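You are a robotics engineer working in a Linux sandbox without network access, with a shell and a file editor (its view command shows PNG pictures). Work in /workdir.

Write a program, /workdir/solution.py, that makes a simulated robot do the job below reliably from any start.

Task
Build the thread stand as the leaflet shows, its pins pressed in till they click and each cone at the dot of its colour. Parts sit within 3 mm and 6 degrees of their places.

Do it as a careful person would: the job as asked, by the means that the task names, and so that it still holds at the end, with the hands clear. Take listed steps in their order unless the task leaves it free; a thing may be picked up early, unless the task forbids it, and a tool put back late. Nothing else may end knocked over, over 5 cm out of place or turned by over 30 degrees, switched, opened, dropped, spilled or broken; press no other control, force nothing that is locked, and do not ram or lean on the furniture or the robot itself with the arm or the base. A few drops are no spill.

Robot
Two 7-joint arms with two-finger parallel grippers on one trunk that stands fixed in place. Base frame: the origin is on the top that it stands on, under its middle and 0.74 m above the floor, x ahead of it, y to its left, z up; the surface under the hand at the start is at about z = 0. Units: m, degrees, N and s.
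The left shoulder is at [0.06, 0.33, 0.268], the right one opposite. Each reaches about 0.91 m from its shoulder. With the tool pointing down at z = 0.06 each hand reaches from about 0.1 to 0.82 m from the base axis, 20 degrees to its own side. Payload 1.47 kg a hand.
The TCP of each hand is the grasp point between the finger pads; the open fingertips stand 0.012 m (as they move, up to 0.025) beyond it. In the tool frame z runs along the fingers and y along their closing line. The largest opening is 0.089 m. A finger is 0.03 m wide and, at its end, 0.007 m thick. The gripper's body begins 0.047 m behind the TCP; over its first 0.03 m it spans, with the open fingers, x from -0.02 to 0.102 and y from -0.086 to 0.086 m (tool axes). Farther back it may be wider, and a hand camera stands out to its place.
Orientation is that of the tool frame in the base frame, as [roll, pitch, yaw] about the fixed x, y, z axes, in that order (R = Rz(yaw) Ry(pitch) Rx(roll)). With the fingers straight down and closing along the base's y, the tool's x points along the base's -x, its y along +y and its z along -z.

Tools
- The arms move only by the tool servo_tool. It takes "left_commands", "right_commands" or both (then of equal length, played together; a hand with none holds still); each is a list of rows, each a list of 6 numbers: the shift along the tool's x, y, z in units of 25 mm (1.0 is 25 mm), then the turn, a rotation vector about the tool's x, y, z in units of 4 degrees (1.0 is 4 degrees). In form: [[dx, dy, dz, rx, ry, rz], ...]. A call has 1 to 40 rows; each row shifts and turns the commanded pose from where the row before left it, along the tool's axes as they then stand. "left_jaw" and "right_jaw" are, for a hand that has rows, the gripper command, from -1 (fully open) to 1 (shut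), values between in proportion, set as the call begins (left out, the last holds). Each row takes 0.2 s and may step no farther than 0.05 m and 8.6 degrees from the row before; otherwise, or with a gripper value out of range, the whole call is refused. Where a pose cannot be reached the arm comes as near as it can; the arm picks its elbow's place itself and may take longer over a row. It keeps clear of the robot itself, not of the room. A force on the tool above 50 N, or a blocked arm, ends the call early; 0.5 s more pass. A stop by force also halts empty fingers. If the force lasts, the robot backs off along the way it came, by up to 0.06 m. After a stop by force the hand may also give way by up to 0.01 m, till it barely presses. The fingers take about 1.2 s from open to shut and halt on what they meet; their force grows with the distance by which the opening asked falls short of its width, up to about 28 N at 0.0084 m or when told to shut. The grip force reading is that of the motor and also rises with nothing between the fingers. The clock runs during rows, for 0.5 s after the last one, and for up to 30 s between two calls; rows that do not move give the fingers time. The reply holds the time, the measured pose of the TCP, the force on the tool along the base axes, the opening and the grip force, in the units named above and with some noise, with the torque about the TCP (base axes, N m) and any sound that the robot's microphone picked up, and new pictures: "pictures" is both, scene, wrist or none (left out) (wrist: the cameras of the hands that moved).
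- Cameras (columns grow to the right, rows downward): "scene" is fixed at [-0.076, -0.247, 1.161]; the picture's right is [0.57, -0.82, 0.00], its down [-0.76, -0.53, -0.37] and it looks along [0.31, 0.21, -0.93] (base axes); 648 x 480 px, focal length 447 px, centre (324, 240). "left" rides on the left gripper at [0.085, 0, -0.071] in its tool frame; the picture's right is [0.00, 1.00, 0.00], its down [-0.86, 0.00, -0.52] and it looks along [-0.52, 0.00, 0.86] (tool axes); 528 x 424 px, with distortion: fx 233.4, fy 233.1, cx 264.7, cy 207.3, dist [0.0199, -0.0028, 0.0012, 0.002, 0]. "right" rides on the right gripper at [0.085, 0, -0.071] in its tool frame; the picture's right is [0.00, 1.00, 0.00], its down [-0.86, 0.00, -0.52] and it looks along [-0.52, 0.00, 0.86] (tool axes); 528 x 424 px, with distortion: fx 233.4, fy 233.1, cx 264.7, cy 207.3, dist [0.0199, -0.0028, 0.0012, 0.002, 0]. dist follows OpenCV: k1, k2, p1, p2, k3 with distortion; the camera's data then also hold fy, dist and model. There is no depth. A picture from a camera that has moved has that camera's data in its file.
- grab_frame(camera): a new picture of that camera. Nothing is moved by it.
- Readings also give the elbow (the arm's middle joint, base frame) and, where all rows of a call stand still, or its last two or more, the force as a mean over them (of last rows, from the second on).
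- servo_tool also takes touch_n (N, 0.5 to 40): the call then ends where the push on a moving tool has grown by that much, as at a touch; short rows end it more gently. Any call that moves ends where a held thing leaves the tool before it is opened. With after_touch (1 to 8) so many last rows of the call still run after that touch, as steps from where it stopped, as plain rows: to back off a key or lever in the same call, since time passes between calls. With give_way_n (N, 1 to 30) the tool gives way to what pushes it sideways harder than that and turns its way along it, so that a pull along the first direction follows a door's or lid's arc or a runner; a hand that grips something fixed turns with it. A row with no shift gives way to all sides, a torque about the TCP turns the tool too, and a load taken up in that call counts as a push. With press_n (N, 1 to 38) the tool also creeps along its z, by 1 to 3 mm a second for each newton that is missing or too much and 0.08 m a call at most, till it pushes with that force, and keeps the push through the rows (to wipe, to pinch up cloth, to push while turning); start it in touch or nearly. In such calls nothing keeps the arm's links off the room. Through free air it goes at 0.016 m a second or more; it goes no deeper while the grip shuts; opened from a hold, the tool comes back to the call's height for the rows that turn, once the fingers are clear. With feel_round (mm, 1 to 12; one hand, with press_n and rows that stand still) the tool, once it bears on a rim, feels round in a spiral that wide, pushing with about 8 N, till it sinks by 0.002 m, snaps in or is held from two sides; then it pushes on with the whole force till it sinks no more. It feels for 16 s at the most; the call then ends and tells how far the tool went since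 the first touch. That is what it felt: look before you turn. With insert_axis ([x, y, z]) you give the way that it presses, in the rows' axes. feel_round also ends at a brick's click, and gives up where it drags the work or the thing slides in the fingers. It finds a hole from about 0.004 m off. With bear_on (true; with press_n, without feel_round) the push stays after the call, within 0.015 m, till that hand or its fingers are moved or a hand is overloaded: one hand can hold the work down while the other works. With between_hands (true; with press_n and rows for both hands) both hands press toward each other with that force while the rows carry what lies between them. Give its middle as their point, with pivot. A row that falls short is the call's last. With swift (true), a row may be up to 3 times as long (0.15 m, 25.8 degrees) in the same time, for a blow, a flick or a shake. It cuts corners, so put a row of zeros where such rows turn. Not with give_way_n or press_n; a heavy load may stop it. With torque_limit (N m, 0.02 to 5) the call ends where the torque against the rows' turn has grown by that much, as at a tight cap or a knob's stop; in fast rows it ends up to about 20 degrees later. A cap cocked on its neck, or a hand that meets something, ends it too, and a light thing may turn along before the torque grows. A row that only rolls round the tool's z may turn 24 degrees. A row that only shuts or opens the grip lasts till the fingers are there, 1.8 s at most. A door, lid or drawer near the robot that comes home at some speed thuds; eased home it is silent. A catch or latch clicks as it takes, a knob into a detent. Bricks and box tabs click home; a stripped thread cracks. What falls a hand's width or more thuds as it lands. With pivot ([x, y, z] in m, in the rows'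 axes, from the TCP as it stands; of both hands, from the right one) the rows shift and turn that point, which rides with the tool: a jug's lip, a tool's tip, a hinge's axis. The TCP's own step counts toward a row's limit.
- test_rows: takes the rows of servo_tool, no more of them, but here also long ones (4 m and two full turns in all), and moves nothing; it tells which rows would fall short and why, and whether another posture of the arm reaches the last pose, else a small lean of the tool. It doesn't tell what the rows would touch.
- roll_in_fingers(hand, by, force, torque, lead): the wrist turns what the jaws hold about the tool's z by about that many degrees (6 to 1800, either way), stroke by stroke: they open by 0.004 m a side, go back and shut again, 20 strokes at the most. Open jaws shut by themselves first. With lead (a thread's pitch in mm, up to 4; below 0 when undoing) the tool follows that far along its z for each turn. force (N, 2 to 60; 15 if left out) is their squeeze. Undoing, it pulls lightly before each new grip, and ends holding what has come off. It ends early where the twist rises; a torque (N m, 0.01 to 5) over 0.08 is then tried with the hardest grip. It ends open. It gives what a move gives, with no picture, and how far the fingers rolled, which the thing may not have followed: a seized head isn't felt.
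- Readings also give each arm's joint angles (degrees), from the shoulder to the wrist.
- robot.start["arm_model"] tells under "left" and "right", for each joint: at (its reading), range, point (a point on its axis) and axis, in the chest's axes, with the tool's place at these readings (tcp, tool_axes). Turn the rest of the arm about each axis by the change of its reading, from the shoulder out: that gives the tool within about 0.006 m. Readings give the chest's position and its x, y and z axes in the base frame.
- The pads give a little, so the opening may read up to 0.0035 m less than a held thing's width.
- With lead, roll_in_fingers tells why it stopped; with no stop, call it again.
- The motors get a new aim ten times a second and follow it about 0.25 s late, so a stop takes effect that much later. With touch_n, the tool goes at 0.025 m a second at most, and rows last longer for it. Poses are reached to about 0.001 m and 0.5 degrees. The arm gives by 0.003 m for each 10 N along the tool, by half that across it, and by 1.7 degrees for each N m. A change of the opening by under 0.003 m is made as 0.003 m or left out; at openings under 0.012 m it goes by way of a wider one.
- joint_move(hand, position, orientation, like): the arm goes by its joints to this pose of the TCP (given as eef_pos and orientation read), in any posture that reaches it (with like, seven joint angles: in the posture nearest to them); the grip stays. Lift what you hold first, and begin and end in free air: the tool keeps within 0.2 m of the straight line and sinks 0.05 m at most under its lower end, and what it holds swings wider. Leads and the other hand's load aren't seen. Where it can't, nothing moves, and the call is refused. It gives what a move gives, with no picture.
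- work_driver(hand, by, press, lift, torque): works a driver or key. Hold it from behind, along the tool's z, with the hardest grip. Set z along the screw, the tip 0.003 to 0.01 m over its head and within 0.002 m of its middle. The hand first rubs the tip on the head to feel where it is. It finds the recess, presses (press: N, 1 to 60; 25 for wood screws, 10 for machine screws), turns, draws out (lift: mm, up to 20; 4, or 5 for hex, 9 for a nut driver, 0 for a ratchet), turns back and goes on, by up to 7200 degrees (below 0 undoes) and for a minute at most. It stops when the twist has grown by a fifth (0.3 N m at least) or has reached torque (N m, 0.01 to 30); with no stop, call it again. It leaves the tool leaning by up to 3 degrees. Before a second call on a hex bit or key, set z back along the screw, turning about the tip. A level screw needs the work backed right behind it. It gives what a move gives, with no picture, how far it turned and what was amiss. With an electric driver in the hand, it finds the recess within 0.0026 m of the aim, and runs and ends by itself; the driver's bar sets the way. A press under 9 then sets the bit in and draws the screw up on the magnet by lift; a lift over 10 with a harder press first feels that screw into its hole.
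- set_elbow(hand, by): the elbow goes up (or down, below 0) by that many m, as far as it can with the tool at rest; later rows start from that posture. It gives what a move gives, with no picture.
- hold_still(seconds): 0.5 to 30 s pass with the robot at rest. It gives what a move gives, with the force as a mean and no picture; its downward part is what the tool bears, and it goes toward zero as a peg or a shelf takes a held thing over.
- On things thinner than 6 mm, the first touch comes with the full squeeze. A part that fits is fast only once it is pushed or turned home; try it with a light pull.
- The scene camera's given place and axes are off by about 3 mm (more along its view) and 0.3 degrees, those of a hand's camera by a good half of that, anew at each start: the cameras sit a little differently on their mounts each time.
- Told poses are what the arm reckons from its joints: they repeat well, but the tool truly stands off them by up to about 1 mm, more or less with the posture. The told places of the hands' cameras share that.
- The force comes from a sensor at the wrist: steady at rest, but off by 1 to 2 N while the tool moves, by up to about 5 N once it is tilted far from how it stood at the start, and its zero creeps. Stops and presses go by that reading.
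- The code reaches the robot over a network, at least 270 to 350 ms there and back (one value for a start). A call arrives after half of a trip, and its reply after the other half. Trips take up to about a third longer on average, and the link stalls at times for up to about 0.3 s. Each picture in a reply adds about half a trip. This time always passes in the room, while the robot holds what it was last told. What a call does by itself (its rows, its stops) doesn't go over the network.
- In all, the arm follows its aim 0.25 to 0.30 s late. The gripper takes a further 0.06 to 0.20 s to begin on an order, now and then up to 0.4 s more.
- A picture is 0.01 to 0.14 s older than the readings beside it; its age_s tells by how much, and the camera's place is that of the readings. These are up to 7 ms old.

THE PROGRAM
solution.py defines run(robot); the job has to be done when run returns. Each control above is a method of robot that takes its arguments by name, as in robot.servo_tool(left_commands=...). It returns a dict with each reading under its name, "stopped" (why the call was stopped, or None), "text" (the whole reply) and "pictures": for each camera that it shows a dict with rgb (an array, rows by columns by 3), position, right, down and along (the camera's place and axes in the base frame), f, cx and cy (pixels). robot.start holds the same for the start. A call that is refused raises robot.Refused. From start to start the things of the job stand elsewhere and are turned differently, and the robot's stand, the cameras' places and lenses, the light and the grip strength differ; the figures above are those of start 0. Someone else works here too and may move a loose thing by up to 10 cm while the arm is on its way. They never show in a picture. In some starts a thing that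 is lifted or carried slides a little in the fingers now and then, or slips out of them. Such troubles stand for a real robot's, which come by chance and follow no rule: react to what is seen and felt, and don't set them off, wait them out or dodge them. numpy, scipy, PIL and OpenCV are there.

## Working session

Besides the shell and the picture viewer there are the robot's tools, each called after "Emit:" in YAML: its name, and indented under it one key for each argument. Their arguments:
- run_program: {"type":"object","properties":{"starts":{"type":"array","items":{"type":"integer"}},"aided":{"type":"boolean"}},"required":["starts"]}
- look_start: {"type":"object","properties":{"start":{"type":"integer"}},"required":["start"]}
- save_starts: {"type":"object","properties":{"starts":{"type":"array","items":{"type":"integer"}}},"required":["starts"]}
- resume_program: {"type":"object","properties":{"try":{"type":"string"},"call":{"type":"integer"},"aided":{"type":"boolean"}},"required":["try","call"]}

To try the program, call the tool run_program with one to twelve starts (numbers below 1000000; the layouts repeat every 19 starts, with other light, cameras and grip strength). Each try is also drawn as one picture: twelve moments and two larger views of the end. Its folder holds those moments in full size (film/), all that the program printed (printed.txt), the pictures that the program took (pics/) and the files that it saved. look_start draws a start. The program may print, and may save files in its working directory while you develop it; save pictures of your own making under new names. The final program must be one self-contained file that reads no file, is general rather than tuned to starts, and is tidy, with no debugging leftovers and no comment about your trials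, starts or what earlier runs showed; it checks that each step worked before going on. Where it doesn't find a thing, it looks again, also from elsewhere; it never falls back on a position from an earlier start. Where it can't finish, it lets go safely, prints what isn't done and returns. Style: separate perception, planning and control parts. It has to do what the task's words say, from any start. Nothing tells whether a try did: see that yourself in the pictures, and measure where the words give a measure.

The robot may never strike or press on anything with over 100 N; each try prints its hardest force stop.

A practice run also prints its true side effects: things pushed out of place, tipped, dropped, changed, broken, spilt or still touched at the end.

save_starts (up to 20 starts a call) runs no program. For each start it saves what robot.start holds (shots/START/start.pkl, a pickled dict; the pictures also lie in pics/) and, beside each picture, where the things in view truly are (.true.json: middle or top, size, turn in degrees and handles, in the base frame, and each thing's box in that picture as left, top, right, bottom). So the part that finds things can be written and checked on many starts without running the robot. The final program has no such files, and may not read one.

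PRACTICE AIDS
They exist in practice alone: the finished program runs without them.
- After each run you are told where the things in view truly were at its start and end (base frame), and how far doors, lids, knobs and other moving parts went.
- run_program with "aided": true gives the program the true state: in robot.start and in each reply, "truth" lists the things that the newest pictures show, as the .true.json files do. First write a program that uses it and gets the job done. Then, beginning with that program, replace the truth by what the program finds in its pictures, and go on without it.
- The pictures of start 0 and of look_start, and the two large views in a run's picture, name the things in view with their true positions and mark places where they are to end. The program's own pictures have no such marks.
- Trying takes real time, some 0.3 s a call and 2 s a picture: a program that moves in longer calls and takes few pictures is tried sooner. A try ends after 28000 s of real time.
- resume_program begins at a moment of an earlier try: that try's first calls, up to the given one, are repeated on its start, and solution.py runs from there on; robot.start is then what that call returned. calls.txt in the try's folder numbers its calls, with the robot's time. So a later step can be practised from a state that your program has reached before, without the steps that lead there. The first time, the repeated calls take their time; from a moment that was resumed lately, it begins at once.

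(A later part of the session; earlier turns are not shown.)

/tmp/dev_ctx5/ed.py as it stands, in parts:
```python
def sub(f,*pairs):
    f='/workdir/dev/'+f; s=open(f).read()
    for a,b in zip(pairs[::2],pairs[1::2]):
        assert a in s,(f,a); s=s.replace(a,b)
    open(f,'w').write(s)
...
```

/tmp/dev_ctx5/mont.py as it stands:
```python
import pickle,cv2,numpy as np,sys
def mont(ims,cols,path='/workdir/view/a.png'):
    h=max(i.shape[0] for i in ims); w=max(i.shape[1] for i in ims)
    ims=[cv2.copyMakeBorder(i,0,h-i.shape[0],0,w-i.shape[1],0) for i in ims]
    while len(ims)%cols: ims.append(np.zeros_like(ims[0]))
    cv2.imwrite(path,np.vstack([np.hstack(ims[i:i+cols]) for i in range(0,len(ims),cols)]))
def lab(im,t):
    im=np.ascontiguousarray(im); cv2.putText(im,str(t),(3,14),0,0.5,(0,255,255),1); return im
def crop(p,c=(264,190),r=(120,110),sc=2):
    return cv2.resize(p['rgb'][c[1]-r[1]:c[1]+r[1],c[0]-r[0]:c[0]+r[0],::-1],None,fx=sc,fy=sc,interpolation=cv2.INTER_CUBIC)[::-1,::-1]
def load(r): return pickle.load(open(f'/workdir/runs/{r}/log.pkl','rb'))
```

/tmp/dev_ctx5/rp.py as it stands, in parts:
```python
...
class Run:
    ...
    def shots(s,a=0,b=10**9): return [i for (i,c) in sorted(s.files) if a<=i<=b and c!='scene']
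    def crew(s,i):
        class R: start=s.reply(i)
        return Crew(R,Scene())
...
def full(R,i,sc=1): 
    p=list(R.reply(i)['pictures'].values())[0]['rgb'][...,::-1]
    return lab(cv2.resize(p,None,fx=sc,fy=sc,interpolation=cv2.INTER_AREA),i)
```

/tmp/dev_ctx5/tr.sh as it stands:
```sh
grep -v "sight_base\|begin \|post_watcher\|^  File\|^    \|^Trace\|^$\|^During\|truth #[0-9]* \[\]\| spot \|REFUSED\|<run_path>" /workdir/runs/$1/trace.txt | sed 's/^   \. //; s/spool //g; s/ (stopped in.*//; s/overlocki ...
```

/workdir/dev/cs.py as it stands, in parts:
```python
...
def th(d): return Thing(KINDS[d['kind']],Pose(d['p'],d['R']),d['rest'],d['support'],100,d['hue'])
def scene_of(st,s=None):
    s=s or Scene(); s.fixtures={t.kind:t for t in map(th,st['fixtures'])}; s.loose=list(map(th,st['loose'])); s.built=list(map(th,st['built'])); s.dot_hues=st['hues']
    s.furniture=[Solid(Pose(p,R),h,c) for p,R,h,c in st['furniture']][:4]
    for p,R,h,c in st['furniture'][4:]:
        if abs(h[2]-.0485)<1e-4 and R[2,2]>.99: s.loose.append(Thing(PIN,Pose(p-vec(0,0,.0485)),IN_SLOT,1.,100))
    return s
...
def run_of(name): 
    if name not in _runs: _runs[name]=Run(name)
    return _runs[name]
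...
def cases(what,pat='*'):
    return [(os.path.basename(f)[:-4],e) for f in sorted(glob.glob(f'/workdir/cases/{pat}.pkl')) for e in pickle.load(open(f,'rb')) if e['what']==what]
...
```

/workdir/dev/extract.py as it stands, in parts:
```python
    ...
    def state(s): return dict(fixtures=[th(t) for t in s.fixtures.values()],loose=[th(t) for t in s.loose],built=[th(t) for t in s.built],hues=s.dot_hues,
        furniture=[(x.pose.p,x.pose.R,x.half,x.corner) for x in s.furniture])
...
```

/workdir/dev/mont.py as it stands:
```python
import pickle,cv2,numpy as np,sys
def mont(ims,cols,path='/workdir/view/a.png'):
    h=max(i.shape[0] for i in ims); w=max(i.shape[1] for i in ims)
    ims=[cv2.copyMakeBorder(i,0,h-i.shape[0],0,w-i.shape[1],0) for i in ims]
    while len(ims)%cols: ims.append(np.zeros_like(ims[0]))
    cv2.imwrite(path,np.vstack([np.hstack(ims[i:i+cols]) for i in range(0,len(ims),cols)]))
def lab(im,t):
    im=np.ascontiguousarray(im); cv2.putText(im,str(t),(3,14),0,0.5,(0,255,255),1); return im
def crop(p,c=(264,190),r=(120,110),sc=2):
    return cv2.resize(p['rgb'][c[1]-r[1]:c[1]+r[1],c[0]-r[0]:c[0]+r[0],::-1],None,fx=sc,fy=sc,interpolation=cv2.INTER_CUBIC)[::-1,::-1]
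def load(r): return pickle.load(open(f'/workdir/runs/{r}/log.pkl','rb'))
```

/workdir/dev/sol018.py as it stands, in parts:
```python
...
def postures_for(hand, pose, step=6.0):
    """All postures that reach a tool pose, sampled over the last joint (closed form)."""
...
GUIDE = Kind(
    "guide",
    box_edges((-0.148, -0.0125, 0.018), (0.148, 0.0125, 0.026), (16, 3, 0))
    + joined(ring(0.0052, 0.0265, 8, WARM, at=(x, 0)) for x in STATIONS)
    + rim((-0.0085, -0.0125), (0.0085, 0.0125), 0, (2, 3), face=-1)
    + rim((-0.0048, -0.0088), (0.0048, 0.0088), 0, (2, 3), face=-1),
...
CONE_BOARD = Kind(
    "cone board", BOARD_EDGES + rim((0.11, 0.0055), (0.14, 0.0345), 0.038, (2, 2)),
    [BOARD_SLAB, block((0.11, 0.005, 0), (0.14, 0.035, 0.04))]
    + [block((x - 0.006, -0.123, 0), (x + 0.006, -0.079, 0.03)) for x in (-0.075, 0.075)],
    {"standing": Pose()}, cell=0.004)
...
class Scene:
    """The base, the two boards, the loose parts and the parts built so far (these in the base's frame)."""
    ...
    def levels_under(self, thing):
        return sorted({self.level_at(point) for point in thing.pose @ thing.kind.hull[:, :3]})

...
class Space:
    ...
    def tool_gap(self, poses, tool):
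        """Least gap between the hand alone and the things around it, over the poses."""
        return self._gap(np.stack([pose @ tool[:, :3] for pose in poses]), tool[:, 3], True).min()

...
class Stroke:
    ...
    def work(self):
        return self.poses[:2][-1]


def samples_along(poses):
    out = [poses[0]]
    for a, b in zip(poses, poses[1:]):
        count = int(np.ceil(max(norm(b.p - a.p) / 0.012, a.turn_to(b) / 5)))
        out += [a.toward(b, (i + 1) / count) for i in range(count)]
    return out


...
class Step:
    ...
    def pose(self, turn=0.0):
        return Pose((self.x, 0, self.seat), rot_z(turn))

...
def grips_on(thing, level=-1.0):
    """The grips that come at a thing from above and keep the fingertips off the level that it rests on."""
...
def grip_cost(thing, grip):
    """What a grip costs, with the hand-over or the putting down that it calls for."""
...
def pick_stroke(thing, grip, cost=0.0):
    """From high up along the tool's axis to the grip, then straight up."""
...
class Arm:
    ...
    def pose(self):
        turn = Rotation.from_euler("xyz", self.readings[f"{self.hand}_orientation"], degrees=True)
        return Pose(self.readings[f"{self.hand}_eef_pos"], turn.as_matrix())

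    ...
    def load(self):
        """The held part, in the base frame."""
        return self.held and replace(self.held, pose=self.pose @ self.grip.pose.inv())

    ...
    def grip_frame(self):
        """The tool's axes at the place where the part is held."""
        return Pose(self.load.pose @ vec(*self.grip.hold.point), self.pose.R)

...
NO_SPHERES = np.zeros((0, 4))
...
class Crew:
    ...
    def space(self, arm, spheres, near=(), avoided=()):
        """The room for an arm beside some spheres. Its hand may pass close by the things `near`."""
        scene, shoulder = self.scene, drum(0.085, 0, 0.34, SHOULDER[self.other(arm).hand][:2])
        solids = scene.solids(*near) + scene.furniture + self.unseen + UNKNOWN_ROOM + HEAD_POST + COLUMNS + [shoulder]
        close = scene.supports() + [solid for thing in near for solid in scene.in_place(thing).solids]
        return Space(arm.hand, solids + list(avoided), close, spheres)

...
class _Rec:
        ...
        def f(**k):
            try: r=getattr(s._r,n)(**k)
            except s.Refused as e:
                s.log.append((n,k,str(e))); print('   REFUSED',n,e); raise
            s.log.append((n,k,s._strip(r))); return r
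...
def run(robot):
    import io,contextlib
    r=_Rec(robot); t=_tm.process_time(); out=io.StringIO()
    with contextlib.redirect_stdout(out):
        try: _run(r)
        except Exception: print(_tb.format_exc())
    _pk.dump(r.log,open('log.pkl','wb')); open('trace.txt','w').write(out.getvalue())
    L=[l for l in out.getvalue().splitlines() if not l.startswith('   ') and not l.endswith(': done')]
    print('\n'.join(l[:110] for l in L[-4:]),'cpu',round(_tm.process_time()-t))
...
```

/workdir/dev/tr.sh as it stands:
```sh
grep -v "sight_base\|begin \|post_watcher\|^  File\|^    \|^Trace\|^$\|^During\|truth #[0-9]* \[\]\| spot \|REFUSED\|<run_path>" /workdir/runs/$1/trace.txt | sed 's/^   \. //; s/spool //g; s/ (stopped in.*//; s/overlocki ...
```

```bash
cd /workdir/dev; python3 extract.py sol018.py 018_start78 2>&1 | tail -2; ./py <<'E'
from cs import *
C=cases('pick','018_start78'); n,e=[c for c in C if c[1]['step']=='guide'][0]
t=th(e['thing']); print(e['i'],t.rest,t.pose.p,t.pose.R,t.support)
s=scene_of(e['state']); print(s.levels_under(t), s.fixtures[CONE_BOARD].pose.p, s.fixtures[CONE_BOARD].pose.yaw)
t=[x for x in s.loose if x.kind is GUIDE][0]
R=run_of(n); c=R.crew(e['i']); c.scene=s
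for level in s.levels_under(t):
    G=list(grips_on(t,level)); print(level,len(G),sum(g.is_final for g in G))
    arm=c.arms[1]; sp=c.space(arm,NO_SPHERES,[t])
    for g in G:
        st=pick_stroke(t,g,grip_cost(t,g)); P=postures_for('right',st.work); gap=sp.tool_gap(samples_along(st.poses),st.tool)
        if gap>-0.002: print(g.hold.point,g.hold.width,round(st.cost,1),len(P),round(gap*1e3,1),st.work.p,st.work.axis)
E
```

```text
018_start78 31 448 449
443 upside down [ 0.3  -0.59  0.03] [[ 0.99  0.15  0.02]
 [ 0.16 -0.98 -0.14]
 [ 0.    0.14 -0.99]] 0.6660119164726213
[0.0] [ 0.36 -0.4   0.  ] 0.020400689993630785
0.0 26 0
(0, 0, 0.024) 0.025 15.4 63 -0.9 [ 0.3  -0.59  0.03] [ 0.02 -0.14 -0.99]
(0, 0, 0.024) 0.025 15.4 65 -0.9 [ 0.3  -0.59  0.03] [ 0.02 -0.14 -0.99]
(-0.045, 0, 0.022) 0.025 12.5 64 -0.9 [ 0.26 -0.59  0.03] [ 0.02 -0.14 -0.99]
(-0.045, 0, 0.022) 0.025 15.9 89 -0.2 [ 0.26 -0.59  0.03] [ 0.28 -0.1  -0.96]
(-0.045, 0, 0.022) 0.025 11.1 70 -0.2 [ 0.25 -0.59  0.03] [-0.23 -0.18 -0.96]
(-0.045, 0, 0.022) 0.025 12.5 66 -0.9 [ 0.26 -0.59  0.03] [ 0.02 -0.14 -0.99]
(-0.045, 0, 0.022) 0.025 11.1 68 -0.2 [ 0.25 -0.59  0.03] [-0.23 -0.18 -0.96]
(-0.045, 0, 0.022) 0.025 15.9 95 -0.2 [ 0.26 -0.59  0.03] [ 0.28 -0.1  -0.96]
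(-0.09, 0, 0.022) 0.025 14.5 65 -0.9 [ 0.21 -0.6   0.03] [ 0.02 -0.14 -0.99]
(-0.09, 0, 0.022) 0.025 13.1 67 -0.2 [ 0.21 -0.6   0.03] [ 0.28 -0.1  -0.96]
(-0.09, 0, 0.022) 0.025 13.1 67 -0.2 [ 0.21 -0.6   0.03] [-0.23 -0.18 -0.96]
(-0.09, 0, 0.022) 0.025 14.5 71 -0.9 [ 0.21 -0.6   0.03] [ 0.02 -0.14 -0.99]
(-0.09, 0, 0.022) 0.025 13.1 67 -0.2 [ 0.21 -0.6   0.03] [-0.23 -0.18 -0.96]
(-0.09, 0, 0.022) 0.025 13.1 75 -0.2 [ 0.21 -0.6   0.03] [ 0.28 -0.1  -0.96]
(0.045, 0, 0.022) 0.025 12.5 63 -0.9 [ 0.34 -0.58  0.03] [ 0.02 -0.14 -0.99]
(0.045, 0, 0.022) 0.025 11.1 82 -0.2 [ 0.35 -0.58  0.03] [ 0.28 -0.1  -0.96]
(0.045, 0, 0.022) 0.025 15.9 60 -0.2 [ 0.34 -0.58  0.03] [-0.23 -0.18 -0.96]
(0.045, 0, 0.022) 0.025 12.5 61 -0.9 [ 0.34 -0.58  0.03] [ 0.02 -0.14 -0.99]
(0.045, 0, 0.022) 0.025 15.9 60 -0.2 [ 0.34 -0.58  0.03] [-0.23 -0.18 -0.96]
(0.045, 0, 0.022) 0.025 11.1 82 -0.2 [ 0.35 -0.58  0.03] [ 0.28 -0.1  -0.96]
(0.09, 0, 0.022) 0.025 14.5 59 -0.9 [ 0.39 -0.57  0.03] [ 0.02 -0.14 -0.99]
(0.09, 0, 0.022) 0.025 13.1 77 -0.2 [ 0.39 -0.57  0.03] [ 0.28 -0.1  -0.96]
(0.09, 0, 0.022) 0.025 13.1 56 -0.2 [ 0.39 -0.57  0.03] [-0.23 -0.18 -0.96]
(0.09, 0, 0.022) 0.025 14.5 59 -0.9 [ 0.39 -0.57  0.03] [ 0.02 -0.14 -0.99]
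(0.09, 0, 0.022) 0.025 13.1 56 -0.2 [ 0.39 -0.57  0.03] [-0.23 -0.18 -0.96]
(0.09, 0, 0.022) 0.025 13.1 75 -0.2 [ 0.39 -0.57  0.03] [ 0.28 -0.1  -0.96]
```

```bash
cd /workdir/dev; sed -n 1,321p p3a_view.py | awk '/^def flanks|^def ring|^def crease|^def box_edges|^def disc_edge/{skip=1} /^class |^def /{if($0 !~ /^def (flanks|ring|crease|box_edges|disc_edge)/) skip=0} {if(!skip) print}' | sed -n 1,290p; cat ed.py
```

```text
# =====================================================================================
# Perception: pictures, outlines and their fit
# =====================================================================================


class View:
    """One picture with the camera that took it; `spheres` is the robot, which hides a part of it."""

    def __init__(self, picture, spheres, mount=None, tint=1.0):
        axes = np.column_stack([picture["right"], picture["down"], picture["along"]])
        u, _, vt = np.linalg.svd(axes)
        self.told = Pose(picture["position"], u @ vt)
        self.pose = self.told @ (mount or Pose())
        self.tint = tint
        self.focal = vec(picture["f"], picture.get("fy", picture["f"]))
        self.centre = vec(picture["cx"], picture["cy"])
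        self.dist = np.array(picture.get("dist", np.zeros(5)), float)
        self.rgb = cv2.GaussianBlur(np.asarray(picture["rgb"], np.float32), (0, 0), 0.6)
        self.height, self.width = self.rgb.shape[:2]
        self.hidden_beyond = self._depth_of(spheres)
        self.clear = cv2.erode(np.isinf(self.hidden_beyond).astype(np.uint8), np.ones((5, 5)), borderValue=0)

    def _depth_of(self, spheres):
        depths = (spheres[:, :3] - self.pose.p) @ self.pose.axis
        order = [k for k in np.argsort(-depths) if depths[k] > 1.5 * spheres[k, 3]]
        centres, radii = spheres[order, None, :3], spheres[order, 3]
        sight = unit(centres - self.pose.p)
        side = unit(np.cross(sight, self.pose.R[:, 1]))
        turn = np.linspace(0, 2 * np.pi, 12, endpoint=False)[:, None]
        rims = centres + (radii[:, None, None] + 0.002) * (np.cos(turn) * side + np.sin(turn) * np.cross(sight, side))
        image = np.full((self.height, self.width), np.inf, np.float32)
        for outline, depth in zip(self.project(rims), depths[order] - radii):
            if outline.min() > -900:
                cv2.fillConvexPoly(image, outline.round().astype(np.int32), float(depth))
        return image

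    def moved(self, motion):
        """The view as it bears on a thing that has since made this motion."""
        view = copy.copy(self)
        view.pose = motion @ self.pose
        return view

    def project(self, points, pose=None):
        pose = pose or self.pose
        local = (np.asarray(points) - pose.p) @ pose.R
        depth = np.maximum(local[..., 2], 1e-4)
        x, y = local[..., 0] / depth, local[..., 1] / depth
        k1, k2, p1, p2, k3 = self.dist
        r2 = np.minimum(x * x + y * y, 4.0)
        gain = 1 + r2 * (k1 + r2 * (k2 + r2 * k3))
        uv = np.stack([x * gain + 2 * p1 * x * y + p2 * (r2 + 2 * x * x),
                       y * gain + 2 * p2 * x * y + p1 * (r2 + 2 * y * y)], -1) * self.focal + self.centre
        return np.where((r2 < 4.0)[..., None], uv, -1000.0)

    def shows(self, points, uv=None, border=3):
        """Which points lie in the picture and are not hidden by the own hand."""
        uv = self.project(points) if uv is None else uv
        inside = ((uv > border) & (uv < vec(self.width, self.height) - 1 - border)).all(-1)
        column = np.clip(uv[..., 0], 0, self.width - 1).astype(np.intp)
        row = np.clip(uv[..., 1], 0, self.height - 1).astype(np.intp)
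        return inside & ((points - self.pose.p) @ self.pose.axis < self.hidden_beyond[row, column])

    def colours(self, uv):
        grid = np.asarray(uv, np.float32).reshape(-1, uv.shape[-2], 2)
        out = cv2.remap(self.rgb, grid[..., 0], grid[..., 1], cv2.INTER_CUBIC, borderMode=cv2.BORDER_REPLICATE)
        return out.reshape(uv.shape[:-1] + (3,))


ANY = vec(0, 0, 0)
BRIGHT = vec(1, 1, 1) / np.sqrt(3)
DARK = -BRIGHT
WARM = vec(1, 0, -1) / np.sqrt(2)


@dataclass
class Outline:
    """Sample points on the edges of a part, in the part's frame.

    A point with a `radius` lies on the axis of a round body and stands for one of its two flanks.
    Other points are seen when one of their two `faces` is; `tone` is how the inner side differs."""
    point: np.ndarray
    along: np.ndarray
    outward: np.ndarray
    faces: np.ndarray
    radius: np.ndarray
    taper: np.ndarray
    tone: np.ndarray

    def _columns(self):
        return [self.point, self.along, self.outward, self.faces, self.radius, self.taper, self.tone]

    def __add__(self, other):
        return Outline(*[np.concatenate(pair) for pair in zip(self._columns(), other._columns())])

    def __getitem__(self, chosen):
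        return Outline(*[column[chosen] for column in self._columns()])

    def __len__(self):
        return len(self.point)

    def moved(self, pose):
        turned = [column @ pose.R.T for column in (self.along, self.outward, self.faces)]
        return Outline(pose @ self.point, *turned, self.radius, self.taper, self.tone)

    def seen_from(self, eye):
        """(points, tangents, outward directions, visibility) for eyes [..., 3] in the part's frame."""
        sight = np.asarray(eye)[..., None, :] - self.point
        towards = unit(sight)
        facing = np.maximum((towards * self.faces[:, 0]).sum(-1), (towards * self.faces[:, 1]).sum(-1)) > 0.08
        is_flank = self.radius != 0
        if not is_flank.any():
            return [np.broadcast_to(a, sight.shape) for a in (self.point, self.along, self.outward)] + [facing]
        height = (sight * self.along).sum(-1)
        radial = sight - height[..., None] * self.along
        cosine = (np.abs(self.radius) - self.taper * height) / np.maximum(np.linalg.norm(radial, axis=-1), 1e-9)
        sine = np.sign(self.radius) * np.sqrt(np.maximum(1 - cosine ** 2, 0))
        radial = unit(radial)
        normal = cosine[..., None] * radial + sine[..., None] * np.cross(self.along, radial)
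        return (self.point + np.abs(self.radius)[:, None] * normal, self.along - self.taper[:, None] * normal,
                np.where(is_flank[:, None], normal, self.outward), np.where(is_flank, np.abs(cosine) < 0.85, facing))


def _outline(point, along, outward, face_a, face_b, tone, radius=0.0, taper=0.0):
    point, along, outward, face_a, face_b, tone = np.broadcast_arrays(point, along, outward, face_a, face_b, tone)
    count = len(point)
    return Outline(point, along, outward, np.stack([face_a, face_b], 1), np.zeros(count) + radius,
                   np.zeros(count) + taper, tone)


def hidden_by(solids, eye, points, slack=0.002):
    """Which points have one of the solids between them and the eye."""
    hidden = np.zeros(len(points), bool)
    sight = eye - points
    length = np.linalg.norm(sight, axis=1)
    sight = sight / length[:, None]
    for solid in solids:
        gone = np.clip(((solid.pose.p - points) * sight).sum(1) - norm(solid.half), 0.004, length)
        active = np.flatnonzero(np.linalg.norm(np.cross(solid.pose.p - points, sight), axis=1) < norm(solid.half))
        for _ in range(14):
            if not len(active):
                break
            distance = solid.distance(points[active] + gone[active, None] * sight[active])
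            hidden[active[distance < slack]] = True
            gone[active] += distance
            active = active[(distance >= slack) & (gone[active] < length[active])]
    return hidden


def behind_spheres(spheres, eye, points):
    """Which points have one of the spheres between them and the eye."""
    sight, centres = (eye - points)[:, None], spheres[:, :3] - points[:, None]
    share = np.clip((centres * sight).sum(-1) / (sight ** 2).sum(-1), 0, 1)
    return (np.linalg.norm(centres - share[..., None] * sight, axis=-1) < spheres[:, 3]).any(1)


@dataclass
class Matches:
    """Outline points of a part and where their edges were found in one view."""
    view: View
    points: np.ndarray
    normals: np.ndarray
    found: np.ndarray
    weights: np.ndarray

    def misses(self, pose, camera=None):
        return ((self.view.project(pose @ self.points, camera) - self.found) * self.normals).sum(1)


def match_edges(view, outline, pose, reach, screens=()):
    """Looks across each visible outline point, up to `reach` pixels, for the picture's edge."""
    points, along, outward, visible = outline.seen_from(pose.inv() @ view.pose.p)
    world = pose @ points
    visible = visible & view.shows(world)
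    if screens and visible.any():
        visible[visible] = ~hidden_by(screens, view.pose.p, world[visible])
    if not visible.any():
        return None
    points, along, outward, tone = points[visible], along[visible], outward[visible], outline.tone[visible]
    uv = view.project(world[visible])
    tangent = unit(view.project(pose @ (points + 5e-4 * along)) - uv)
    normal = tangent[:, ::-1] * vec(1, -1)
    normal *= np.where(((view.project(pose @ (points + 5e-4 * outward)) - uv) * normal).sum(1) < 0, -1, 1)[:, None]
    steps = np.arange(-np.ceil(reach) - 1.5, np.ceil(reach) + 1.6, 0.5)
    line = uv[:, None] + steps[:, None] * normal[:, None]
    colour = np.mean([view.colours(line + shift * tangent[:, None]) for shift in (-1.0, 0.0, 1.0)], 0)
    fall = (colour[:, :-2] - colour[:, 2:]) / (colour.mean((1, 2))[:, None, None] + 25)
    steps = steps[1:-1]
    strength = np.where(tone.any(1)[:, None], (fall * tone[:, None]).sum(-1), np.linalg.norm(fall, axis=-1))
    before, here, after = strength[:, :-2], strength[:, 1:-1], strength[:, 2:]
    rank = np.where((here >= before) & (here > after), here * np.exp(-(steps[1:-1] / reach) ** 2), 0)
    rows, best = np.arange(len(uv)), rank.argmax(1)
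    a, b, c = before[rows, best], here[rows, best], after[rows, best]
    offset = steps[1:-1][best] + 0.25 * np.clip((a - c) / np.minimum(a - 2 * b + c, -1e-9), -1, 1)
    weights = np.where(rank[rows, best] > 0, np.clip((b - 0.012) / 0.05, 0, 1), 0)
    return Matches(view, points, normal, uv + offset[:, None] * normal, weights)


@dataclass
class Fit:
    """A fitted pose, how many outline points were in view, and the share of them that found its edge."""
    pose: Pose
    seen: int = 0
    support: float = 0.0


def nudged(pose, change, frame=None):
    """A pose shifted by change[:3] and turned by change[3:], about the origin and axes of `frame`."""
    frame = frame or Pose(pose.p)
    return frame @ Pose(change[:3], rot_of(change[3:])) @ frame.inv() @ pose


def solve_robustly(misses, weights, change, play, tolerance):
    """Gauss-Newton steps on misses(change) in pixels, with `play` as the prior spread of each term."""
    free = np.flatnonzero(play > 0)
    for _ in range(3):
        miss = misses(change)
        slope = np.column_stack([(misses(change + 1e-5 * np.eye(len(change))[k]) - miss) / 1e-5 for k in free])
        trust = weights / (1 + (miss / tolerance) ** 2) ** 2 / 0.5 ** 2
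        normal = slope.T @ (slope * trust[:, None]) + np.diag(play[free] ** -2.0)
        change = change.copy()
        change[free] -= np.linalg.solve(normal, slope.T @ (trust * miss) + change[free] / play[free] ** 2)
    return change


def agreement(misses, weights):
    return float(np.mean(weights * np.exp(-0.5 * (misses / 0.8) ** 2)))


def fit_outline(views, outline, pose, play, frame, reaches, screens=()):
    """Fits a part's pose to the views; `play` is its prior spread in shift and turn (see nudged)."""
    change = np.zeros(6)
    for reach in reaches:
        current = nudged(pose, change, frame)
        sets = [m for m in (match_edges(view, outline, current, reach, screens) for view in views) if m]
        if not sets:
            return Fit(pose)
        weights = np.concatenate([m.weights for m in sets])

        def misses(c):
            moved = nudged(pose, c, frame)
            return np.concatenate([m.misses(moved) for m in sets])

        change = solve_robustly(misses, weights, change, play, 0.6 * reach)
    return Fit(nudged(pose, change, frame), len(weights), agreement(misses(change), weights))


def support_of(views, outline, pose, screens=()):
    """How many points of an outline the views show, and the share of them that lie on an edge."""
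    sets = [m for m in (match_edges(view, outline, pose, 1.5, screens) for view in views) if m]
    if not sets:
        return Fit(pose)
    weights = np.concatenate([m.weights for m in sets])
    return Fit(pose, len(weights), agreement(np.concatenate([m.misses(pose) for m in sets]), weights))


def fit_mount(views, outline, pose):
    """How a hand's camera sits off its told place, from several views of one resting part.

    Returns the camera's offset and the part's fit."""
    play = vec(0.01, 0.01, 0.001, 0, 0, 0.03, 0.002, 0.002, 0.003, 0.003, 0.003, 0.003)
    change = np.zeros(12)
    for reach in (7, 5, 3, 2, 1.5):
        for view in views:
            view.pose = view.told @ nudged(Pose(), change[6:])
        sets = [m for m in (match_edges(view, outline, nudged(pose, change[:6]), reach) for view in views) if m]
        if not sets:
            return Pose(), Fit(pose)
        weights = np.concatenate([m.weights for m in sets])

        def misses(c):
            moved, mount = nudged(pose, c[:6]), nudged(Pose(), c[6:])
            return np.concatenate([m.misses(moved, m.view.told @ mount) for m in sets])

        change = solve_robustly(misses, weights, change, play, 0.6 * reach)
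    return nudged(Pose(), change[6:]), Fit(nudged(pose, change[:6]), len(weights), agreement(misses(change), weights))


def sub(f,*pairs):
    f='/workdir/dev/'+f; s=open(f).read()
    for a,b in zip(pairs[::2],pairs[1::2]):
        assert a in s,(f,a); s=s.replace(a,b)
    open(f,'w').write(s)
def cut(f,a,b,new):
    f='/workdir/dev/'+f; s=open(f).read(); i=s.index(a); j=s.index(b,i+1) if b else len(s)
    open(f,'w').write(s[:i]+new+s[j:])
```

```bash
cd /workdir/dev; cat x3.py; ./py <<'E'
from rp import *
for d in sorted(glob.glob('/workdir/runs/01[2-58]_*')):
    if not os.path.exists(d+'/log.pkl'): continue
    L=pickle.load(open(d+'/log.pkl','rb')); 
    for i,(n,k,r) in enumerate(L):
        if isinstance(r,dict) and r.get('stopped') and 'left the tool' in r['stopped']:
            h='left' if 'left hand' in r['stopped'] or 'left_commands' in k or k.get('hand')=='left' else 'right'
            p=L[i-1][2]
            if f'{h}_jaw' in k or not isinstance(p,dict): continue
            j=i-1
            while f'{h}_jaw' not in L[j][1]: j-=1
            print(os.path.basename(d),i,n[:5],h,'w',p[h+'_opening'],'since grip',i-j,round(r['time']-L[j][2]['time'],1),'s',np.array(r[h+'_eef_pos'])*1e3,'grip at',np.array(L[j][2][h+'_eef_pos'])*1e3,[l[:30] for l in r['text'].splitlines() if l.startswith('heard')])
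E
```

```text
# ---- fault injection 3: drops mid-way; lying rods come from the truth when CHEAT
CHEAT=True
_plan={'n':0,'on':False}
def _things(r):
    T=r.get('truth') or []; return T.get('things',T) if isinstance(T,dict) else T
_bi=Builder.build_in
def _build_in(b,arm,step,watched):
    if _plan['n']>0:
        _plan['n']-=1; c=b.crew; dst=b.scene.base@step.pose().p; src=arm.pose.p
        for _ in range(6):
            p=src+_rng.uniform(0.08,1.0)*(dst-src)+_rng.normal(size=3)*.025; p[2]=max(src[2],arm.pose.p[2]-arm.load.middle[2]+.17+arm.held.kind.height/2*(arm.load.pose.axis[2]>.5)-.02)
            s=c.plan(arm,[Stroke([Pose(p,rot_z(a)@arm.pose.R)],arm.hull()) for a in np.radians(np.arange(0,360,30))],least=.02)
            if s: break
        if s:
            c.make_room(arm,s); c.travel(arm,s.postures[0])
            k={arm.hand+'_commands':[[0.]*6]*2}; w=arm.opening
            arm.robot.servo_tool(**k,**{arm.hand+'_jaw':1-2*min(w+.03,.0889)/.0889})
            print('   . INJECT',_now(),arm.held.kind.name,arm.load.middle*1e3)
            arm._take(arm.robot.servo_tool(**k,**{arm.hand+'_jaw':1-2*min(w+.025,.0889)/.0889}))
    return _bi(b,arm,step,watched)
Builder.build_in=_build_in
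_spot0=Scene.spot
def _spot(s,V,kind,c,rad):
    _spot0(s,V,kind,c,rad)
    T=[t for e in _R[0].log[-8:] if isinstance(e[2],dict) and e[2]['pictures'] for t in _things(e[2])]
    T={tuple(t['centre']):t for t in T if t['name'].endswith(kind.name)}.values()
    if _plan['on']: print('   . truth',_now(),[(t['centre'],t['tilt']) for t in T if t['tilt']>3 or kind not in SLOTS],'found',[_t(t) for t in s.at_hand(kind) if t.rest!=IN_SLOT][:2])
    if CHEAT and kind in SLOTS:
        s.loose=[t for t in s.loose if t.kind is not kind or t.rest in (IN_SLOT,IN_BASE) and t.support>0]
        for t in list(T)[-1:]:
            if t['tilt']>60 and norm((vec(*t['centre'])-c)[:2])<.2:
                H=[]
                for y in range(0,360,6):
                    for r in kind.rests:
                        h=Thing(kind,Pose(R=rot_z(np.radians(y))@rot_y(np.radians(90-t['tilt'])))@kind.rests[r],r); h.pose=h.pose.shifted(vec(*t['centre'])-h.middle); H.append(h)
                F=[_refit(V,h,.002) for h in H]; k=int(np.argmax([f.support*(f.seen>15) for f in F]))
                print('   . cheat',_now(),_t(F[k]),'flip',round(F[(k+len(F)//2)%len(F)].support,2)); s.loose.append(replace(F[k],support=.8))
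Scene.spot=_spot
_align0=Builder.align
def _align(b,arm,w,step,seat):
    at,off=_align0(b,arm,w,step,seat)
    if step.kind is PAD:
        d=(.002,.0026,.0032,.0038)[STATIONS.index(step.x)]; at=at.shifted(rot_z(_rng.uniform(0,7))@EX*d); print('   . INJECT pad offset',d)
    return at,off
Builder.align=_align
def _run(robot):
    global _rng
    _rng=np.random.default_rng(int(1e4*abs(robot.start['right_eef_pos'][1]+robot.start['left_eef_pos'][0])))
    b=Builder(robot); sc=b.scene; b.survey.take_stock(); _plan['on']=True; S=building_steps(sc.dot_hues); dead=[]
    pins=sorted(sc.at_hand(PIN),key=lambda t:t.middle[1]); T=[t for t in _things(robot.start) if t['name']=='spool pin']
    mine=min(pins,key=lambda t:norm(t.middle-T[0]['centre'])) if T else pins[-1]; rest=[t for t in pins if t is not mine]
    def go(k,n):
        step=S[k]; _plan['n']=n
        if step.x in dead: return
        try: b.carry_out(step)
        except Stuck as e:
            print('FAILED',step,e); dead.append(step.x); b.survey.lost=[]
            for a in b.crew.arms:
                try: b.handler.lay_aside(a)
                except Stuck as e: print(e); a.held and a.release()
            b.survey.lost=[]; sc.furniture+=[s for t in sc.loose if t.kind is step.kind and t.rest!=IN_SLOT and step.kind in SLOTS for s in t.solids]
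    f0=list(sc.furniture); sc.loose=[t for t in sc.loose if t not in rest]; sc.furniture=f0+[s for t in rest for s in t.solids]; NEEDED[PIN]=1
    first=int(_rng.integers(4)); go(first,4)
    sc.furniture=[s for s in sc.furniture[:len(f0)]+sc.furniture[len(f0)+3:]]; sc.loose=[t for t in sc.loose if t.kind is not PIN]+rest; NEEDED[PIN]=4-len(dead)
    for k in range(4):
        if k!=first: go(k,0)
    for k in range(4,8): go(k,int(k==5))
    j=0 if STATIONS[0] not in dead else 1
    go(8+j,2); go(12+j,2); go(16,2); go(17,1)
    b.stand_back()
ATTEMPTS=9
013_start39 259 servo right w 0.0429 since grip 1 1.9 s [ 229.6 -366.9  202.4] grip at [ 229.7 -366.7  104. ] []
013_start42 102 servo left w 0.0089 since grip 5 10.5 s [407.   42.2 205.2] grip at [500.7 564.9  72.5] []
013_start43 111 servo left w 0.0499 since grip 1 1.0 s [332.6 212.   56. ] grip at [333.  211.4  32.7] []
013_start44 85 servo left w 0.0088 since grip 28 72.6 s [ 260.3 -175.4  179.3] grip at [499.3 181.3  73.1] ['heard: thud']
013_start44 101 servo left w 0.0088 since grip 1 2.5 s [499.6 246.8 215.1] grip at [499.1 246.9  73.2] []
013_start55 44 joint left w 0.0087 since grip 2 4.6 s [ 184.9 -157.9  209.7] grip at [499.5  63.2  73.5] ['heard: thud']
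015_start38 195 servo left w 0.0497 since grip 8 14.0 s [193.9  -5.3 142.2] grip at [331.4 209.3  33.6] []
015_start43 200 servo left w 0.0492 since grip 1 1.7 s [243.8 320.8 117.5] grip at [244.  320.6  32.7] []
015_start44 155 joint left w 0.0489 since grip 2 4.8 s [245.3 159.5 173.5] grip at [245.3 159.3  33.2] ['heard: thud']
015_start48 365 servo right w 0.0433 since grip 1 1.7 s [ 200.5 -393.7  183.2] grip at [ 200.5 -393.2  103.9] []
018_start77 323 servo right w 0.0432 since grip 1 2.1 s [ 344.4 -503.1  232.7] grip at [ 343.9 -503.1  103.9] []
018_start79 149 joint left w 0.0087 since grip 35 73.7 s [407.5 -92.3 208.8] grip at [450.6 314.2  73.1] ['heard: thud']
018_start79 219 servo left w 0.0492 since grip 1 1.4 s [284.6 158.7  90.2] grip at [284.6 158.8  34.3] []
018_start80 196 servo left w 0.0488 since grip 1 1.2 s [334.7 521.3  69.1] grip at [334.7 520.7  32.5] []
018_start80 209 servo left w 0.0484 since grip 1 1.7 s [335.1 520.5 122.1] grip at [334.8 520.8  33.3] []
018_start87 355 servo right w 0.0428 since grip 1 1.7 s [ 263.9 -364.7  193.4] grip at [ 264.3 -364.8  104. ] []
018_start87 390 servo right w 0.0428 since grip 1 1.6 s [ 412.2 -354.3  183.7] grip at [ 411.8 -354.1  104.6] []
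```

```bash
cd /workdir; sh dev/tr.sh 018_start79 170 | sed -n '/pin 3: done/,/pin 4: done/p'; echo; sh dev/tr.sh 018_start85 170 | sed -n '/pin 3: done/,/pin 4: done/p';  for s in 76 77 78 79 80 81 82 83 84 85 87; do echo $s; grep -v "^   \|: done" runs/018_start$s/trace.txt | cut -c1-100 | uniq -c; done
```

```text
pin 3: done
#111 sight pin/in [450.7 314.5  57.5] s0.83/32 d [-0.3  0.4  0. ] up1.00
#112 sight pin/in [450.6 314.9  57.6] s0.85/64 d [-0.1  0.4  0. ] up1.00
#113 feel_to 5N left 0.1 z 0.0732 F[-0.2, 0.0, 0.0] w0.0268
#113 take pin/in [450.1 315.7  57.9] s0.92/30 d [-0.5  0.9  0.3]
#114 close_on left w0.0087 g27.1 lean 0 hold (0, 0, 0.052)
pin 4: the left hand did not get where it should
#136 feel_to 30N left -2.7 z 0.2127 F[-0.3, -0.6, -0.8] w0.0087
#137 feel_to 30N left -0.3 z 0.1612 F[0.2, 0.1, -0.4] w0.0887
pin 4: the left hand did not get where it should
#147 feel_to 30N left -1.6 z 0.2116 F[-0.1, -0.1, -0.6] w0.0087
#148 feel_to 30N left -0.8 z 0.1621 F[0.2, 0.0, -0.7] w0.0887
pin 4: the pin has slipped out of the left hand
#157 sight pin/lo [405.3 -91.3  66.6] s0.94/42 d [-2.1 -0.4 -5.9] up1.00
#158 sight pin/lo [404.3 -91.2  64.9] s0.93/84 d [-1.   0.2 -1.7] up1.00
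#159 feel_to 5N left 0.3 z 0.0806 F[-0.2, 0.1, -0.3] w0.0268
#159 take pin/lo [404.3 -90.9  64.4] s0.83/42 d [-0.   0.3 -0.4]
#160 close_on right w0.0087 g28.5 lean 0 hold (0, 0, 0.052)
#181 refit_held pin d[ 2.1  0.7 -8.4] r[-0.2 -2.7 -0. ] foot[ 0.4 -0.8  8.4] s0.73/115
#184 feel_to 5N left 7.3 z 0.0779 F[1.0, 0.9, -2.8] w0.0087
#185 feel_to 14N left 12.5 z 0.0735 F[-0.4, 0.0, -0.4] w0.0087 click
#188 sight_built pin 2v d[-0.1  0.  -3.5] tilt 0.5 s0.79/103
pin 4: done

pin 3: done
#109 sight pin/in [502.3 564.5  57.6] s0.90/32 d [1.  0.4 0.1] up1.00
#110 sight pin/in [502.5 564.5  57.5] s0.87/64 d [ 0.2  0.  -0.1] up1.00
#111 feel_to 5N left -0.5 z 0.0725 F[0.3, 0.1, 0.4] w0.0267
#111 take pin/in [503.5 564.2  57.6] s0.97/29 d [ 1.  -0.3  0.1]
#112 close_on left w0.0087 g27.3 lean 0 hold (0, 0, 0.052)
#129 refit_held pin d[ 2.3 -0.1 -1.4] r[ 0.3 -0.3  0. ] foot[ 0.  -2.   1.4] s0.77/122
#132 feel_to 5N left 9.4 z 0.0875 F[0.2, -0.1, -2.9] w0.0087
#133 feel_round the left tool went since the first touch: [-0.0013, 0.0025, -0.0045]
pin 4: the pin does not go in
#134 feel_to 30N left 3.8 z 0.2045 F[0.1, 0.2, -0.4] w0.0087
#135 feel_to 30N left -0.0 z 0.1616 F[1.3, -0.6, -1.5] w0.0888
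#147 refit_held pin d[-0.4 -0.1  0.6] r[-0.3  0.4 -0. ] foot[-0.1  0.2 -0.6] s0.62/129
#150 feel_to 5N left 9.9 z 0.0892 F[0.1, 0.8, 0.1] w0.0087
#151 feel_round the left tool went since the first touch: [0.0005, -0.0013, -0.0048] | stopped in row 3 (left hand): it sank and bears again, or is held from
#152 feel_to 14N left 18.6 z 0.0796 F[-1.0, 0.8, 0.7] w0.0087 click
#155 sight_built pin 2v d[-2.  -1.8 -2.3] tilt 3.1 s0.84/102
pin 4: done
76
      1 felt pad 2: the fingers did not close on the felt pad
      1 felt pad 2: a felt pad is not where it was
      1 The thread stand is built.
77
      1 cone 2: the cone has slipped out of the right hand
      1 The thread stand is built.
78
     10 guide: neither hand can get at a guide
      1 Giving up: 10 attempts at the guide have failed. Not done: guide.
79
      2 spool pin 4: the left hand did not get where it should (stopped in row 3 (left hand): the force on t
      1 spool pin 4: the spool pin has slipped out of the left hand
      1 felt pad 2: the felt pad has slipped out of the left hand
      1 guide: the guide is not between the fingers
      1 guide: a guide is not where it was
      1 The thread stand is built.
80
      2 felt pad 3: the felt pad has slipped out of the left hand
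      1 The thread stand is built.
81
      1 The thread stand is built.
82
      1 The thread stand is built.
83
      1 The thread stand is built.
84
      1 The thread stand is built.
85
      1 spool pin 4: the pin does not go in
      1 cone holder 4: the cone holder is not between the fingers
      1 cone holder 4: a cone holder is not where it was
      1 The thread stand is built.
87
      1 cone 3: the cone has slipped out of the right hand
      1 cone 4: the cone has slipped out of the right hand
      1 The thread stand is built.
```

```bash
cd /workdir/dev; ./py <<'E'
from rp import *
R=Run('018_start79')
for i in range(113,152):
    n,k,r=R.log[i]
    if isinstance(r,dict) and ('left_commands' in k or k.get('hand')=='left'): print(i,n[:5],round(r['time'],1),np.array(r['left_eef_pos'])*1e3,r['left_orientation'][2],r['left_force'],r['left_opening'],r['left_grip_force'],(r['stopped'] or '')[:40], [l for l in r['text'].splitlines() if l.startswith('heard')])
S=R.shots(113,150); print(S)
mont([full(R,i,.75) for i in S[:8]],4)
E
```

```text
113 servo 248.0 [450.8 314.2  73.2] -90.0 [-0.2, 0.0, 0.0] 0.0268 0.1  []
114 servo 250.3 [450.6 314.2  73.1] -90.0 [-0.3, 0.0, -0.1] 0.0087 27.1  []
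115 servo 252.8 [450.9 313.9 214.9] -90.1 [-0.4, -0.2, -0.9] 0.0087 27.8  []
118 joint 258.3 [406.3 -93.1 208.1] -108.6 [-0.1, -0.1, -1.0] 0.0087 27.2  []
119 servo 259.6 [407.1 -92.  209.2] -108.5 [-0.3, -0.1, -0.6] 0.0087 28.0  []
120 servo 263.7 [406.4 -93.4 133.1] -108.5 [-0.3, -0.2, -0.5] 0.0087 27.6  []
131 servo 284.1 [406.6 -93.1 133.2] -108.5 [-0.3, -0.2, -0.6] 0.0087 27.7  []
133 servo 287.3 [406.5 -93.  119.3] -108.5 [-0.2, 0.2, -0.5] 0.0087 28.3  []
135 servo 290.4 [406.5 -93.  112.9] -108.5 [-0.4, 0.0, -2.4] 0.0087 27.9 stopped in row 3 (left hand): the force  []
136 servo 295.5 [406.8 -93.5 212.7] -108.6 [-0.3, -0.6, -0.8] 0.0087 27.4  []
138 joint 299.7 [407.5 -92.5 208.9] -68.7 [-0.2, 0.1, -0.4] 0.0087 27.8  []
139 servo 301.0 [407.5 -92.6 209.2] -68.8 [0.0, -0.2, -0.6] 0.0087 27.7  []
140 servo 305.1 [406.9 -93.4 132.6] -68.8 [0.0, -0.3, -0.7] 0.0087 27.9  []
142 servo 307.6 [406.9 -93.4 132.6] -68.8 [0.0, -0.2, -0.7] 0.0087 27.9  []
144 servo 310.8 [407.  -93.7 119.5] -68.8 [0.1, -0.2, -0.5] 0.0087 28.0  []
146 servo 314.2 [407.5 -93.7 109.4] -68.8 [0.8, -0.5, -1.9] 0.0087 27.9 stopped in row 3 (left hand): the force  []
147 servo 319.4 [407.9 -93.5 211.6] -68.8 [-0.1, -0.1, -0.6] 0.0087 28.5  []
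149 joint 324.0 [407.5 -92.3 208.8] -28.5 [0.1, -0.1, -0.1] 0.0 23.0 stopped (left hand): the held thing left ['heard: thud']
150 servo 325.8 [407.5 -92.3 208.8] -28.6 [0.1, -0.2, -0.3] 0.0268 0.0  []
151 joint 327.8 [420.  330.4 388.2] 0.1 [-0.1, 0.1, -0.2] 0.0268 0.0  []
[113, 119, 131, 132, 133, 134, 135, 139, 142, 143, 144, 145, 146]
```

View /workdir/view/a.png

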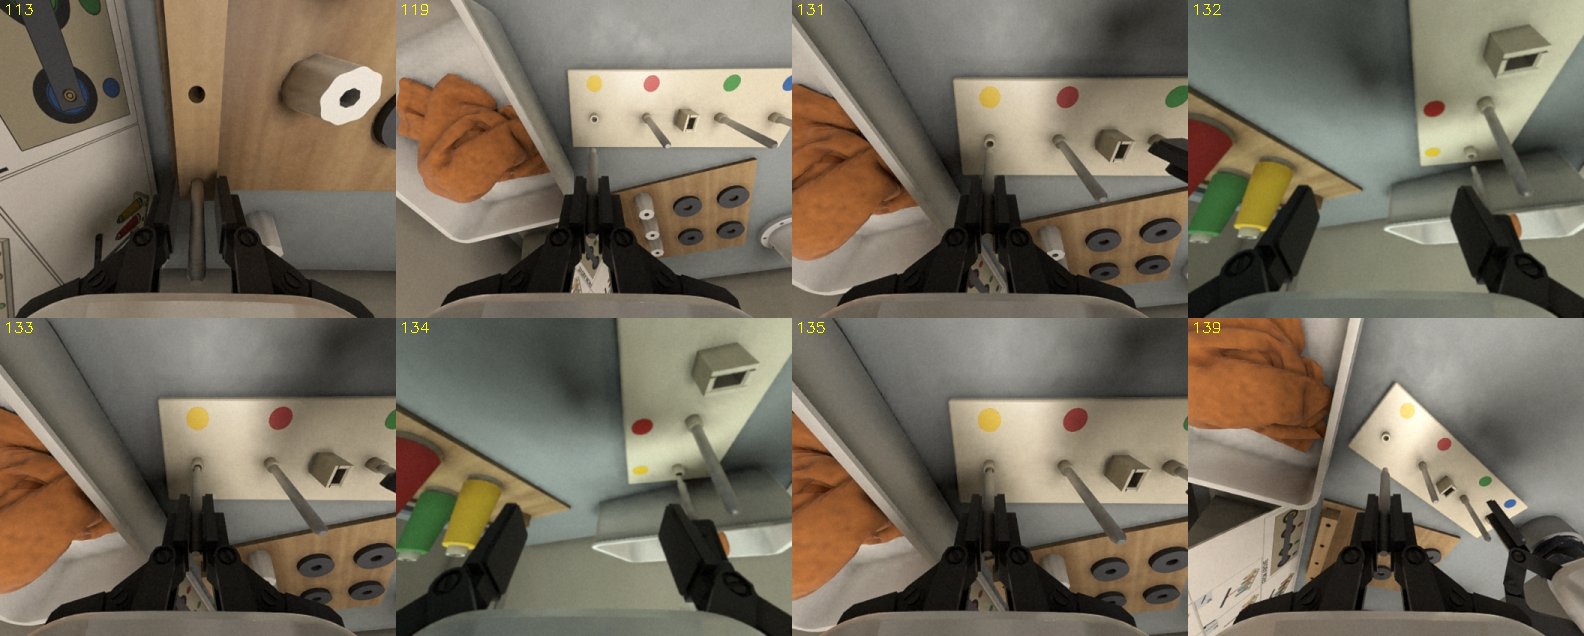

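```bash
cd /workdir/dev; python3 - <<'E'
from ed import *
sub('extract.py',"""    with contextlib""","""    an=M.Scene.anchor
    def anchor(s,v,*a):
        r=an(s,v,*a); f=sys._getframe(1).f_locals
        if 'hover' in f:
            V=f['views']+[v]*r; arm=f['arm']
            out.append(dict(what='hover',i=R.i,hover=f['hover'],views=[x.tag for x in V],cams=[(x.pose.p,x.pose.R) for x in V],load=th(arm.load),frame=(arm.grip_frame.p,arm.grip_frame.R),state=state(s)))
        return r
    M.Scene.anchor=anchor
    with contextlib""")
E
(python3 extract.py sol018.py 018_start{76,77,78,79,80,81} > /tmp/e1 2>&1 &  python3 extract.py sol018.py 018_start{82,83,84,85,86,87} > /tmp/e2 2>&1; wait); cat /tmp/e1 /tmp/e2; cat py
```

```text
018_start76 46 499 500
018_start77 45 459 460
018_start78 46 448 449
018_start79 54 551 552
018_start80 47 498 499
018_start81 40 451 452
018_start82 40 453 454
018_start83 40 458 459
018_start84 40 442 443
018_start85 49 507 508
018_start86 26 256 257
018_start87 50 506 507
#!/bin/sh
# usage: dev/py <<'E' ... E   (runs with rp imported)
(echo "import sys; sys.path.insert(0,'/workdir/dev')"; echo "from rp import *"; cat) > /tmp/_s.py; cd /workdir; python3 /tmp/_s.py "$@"
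```

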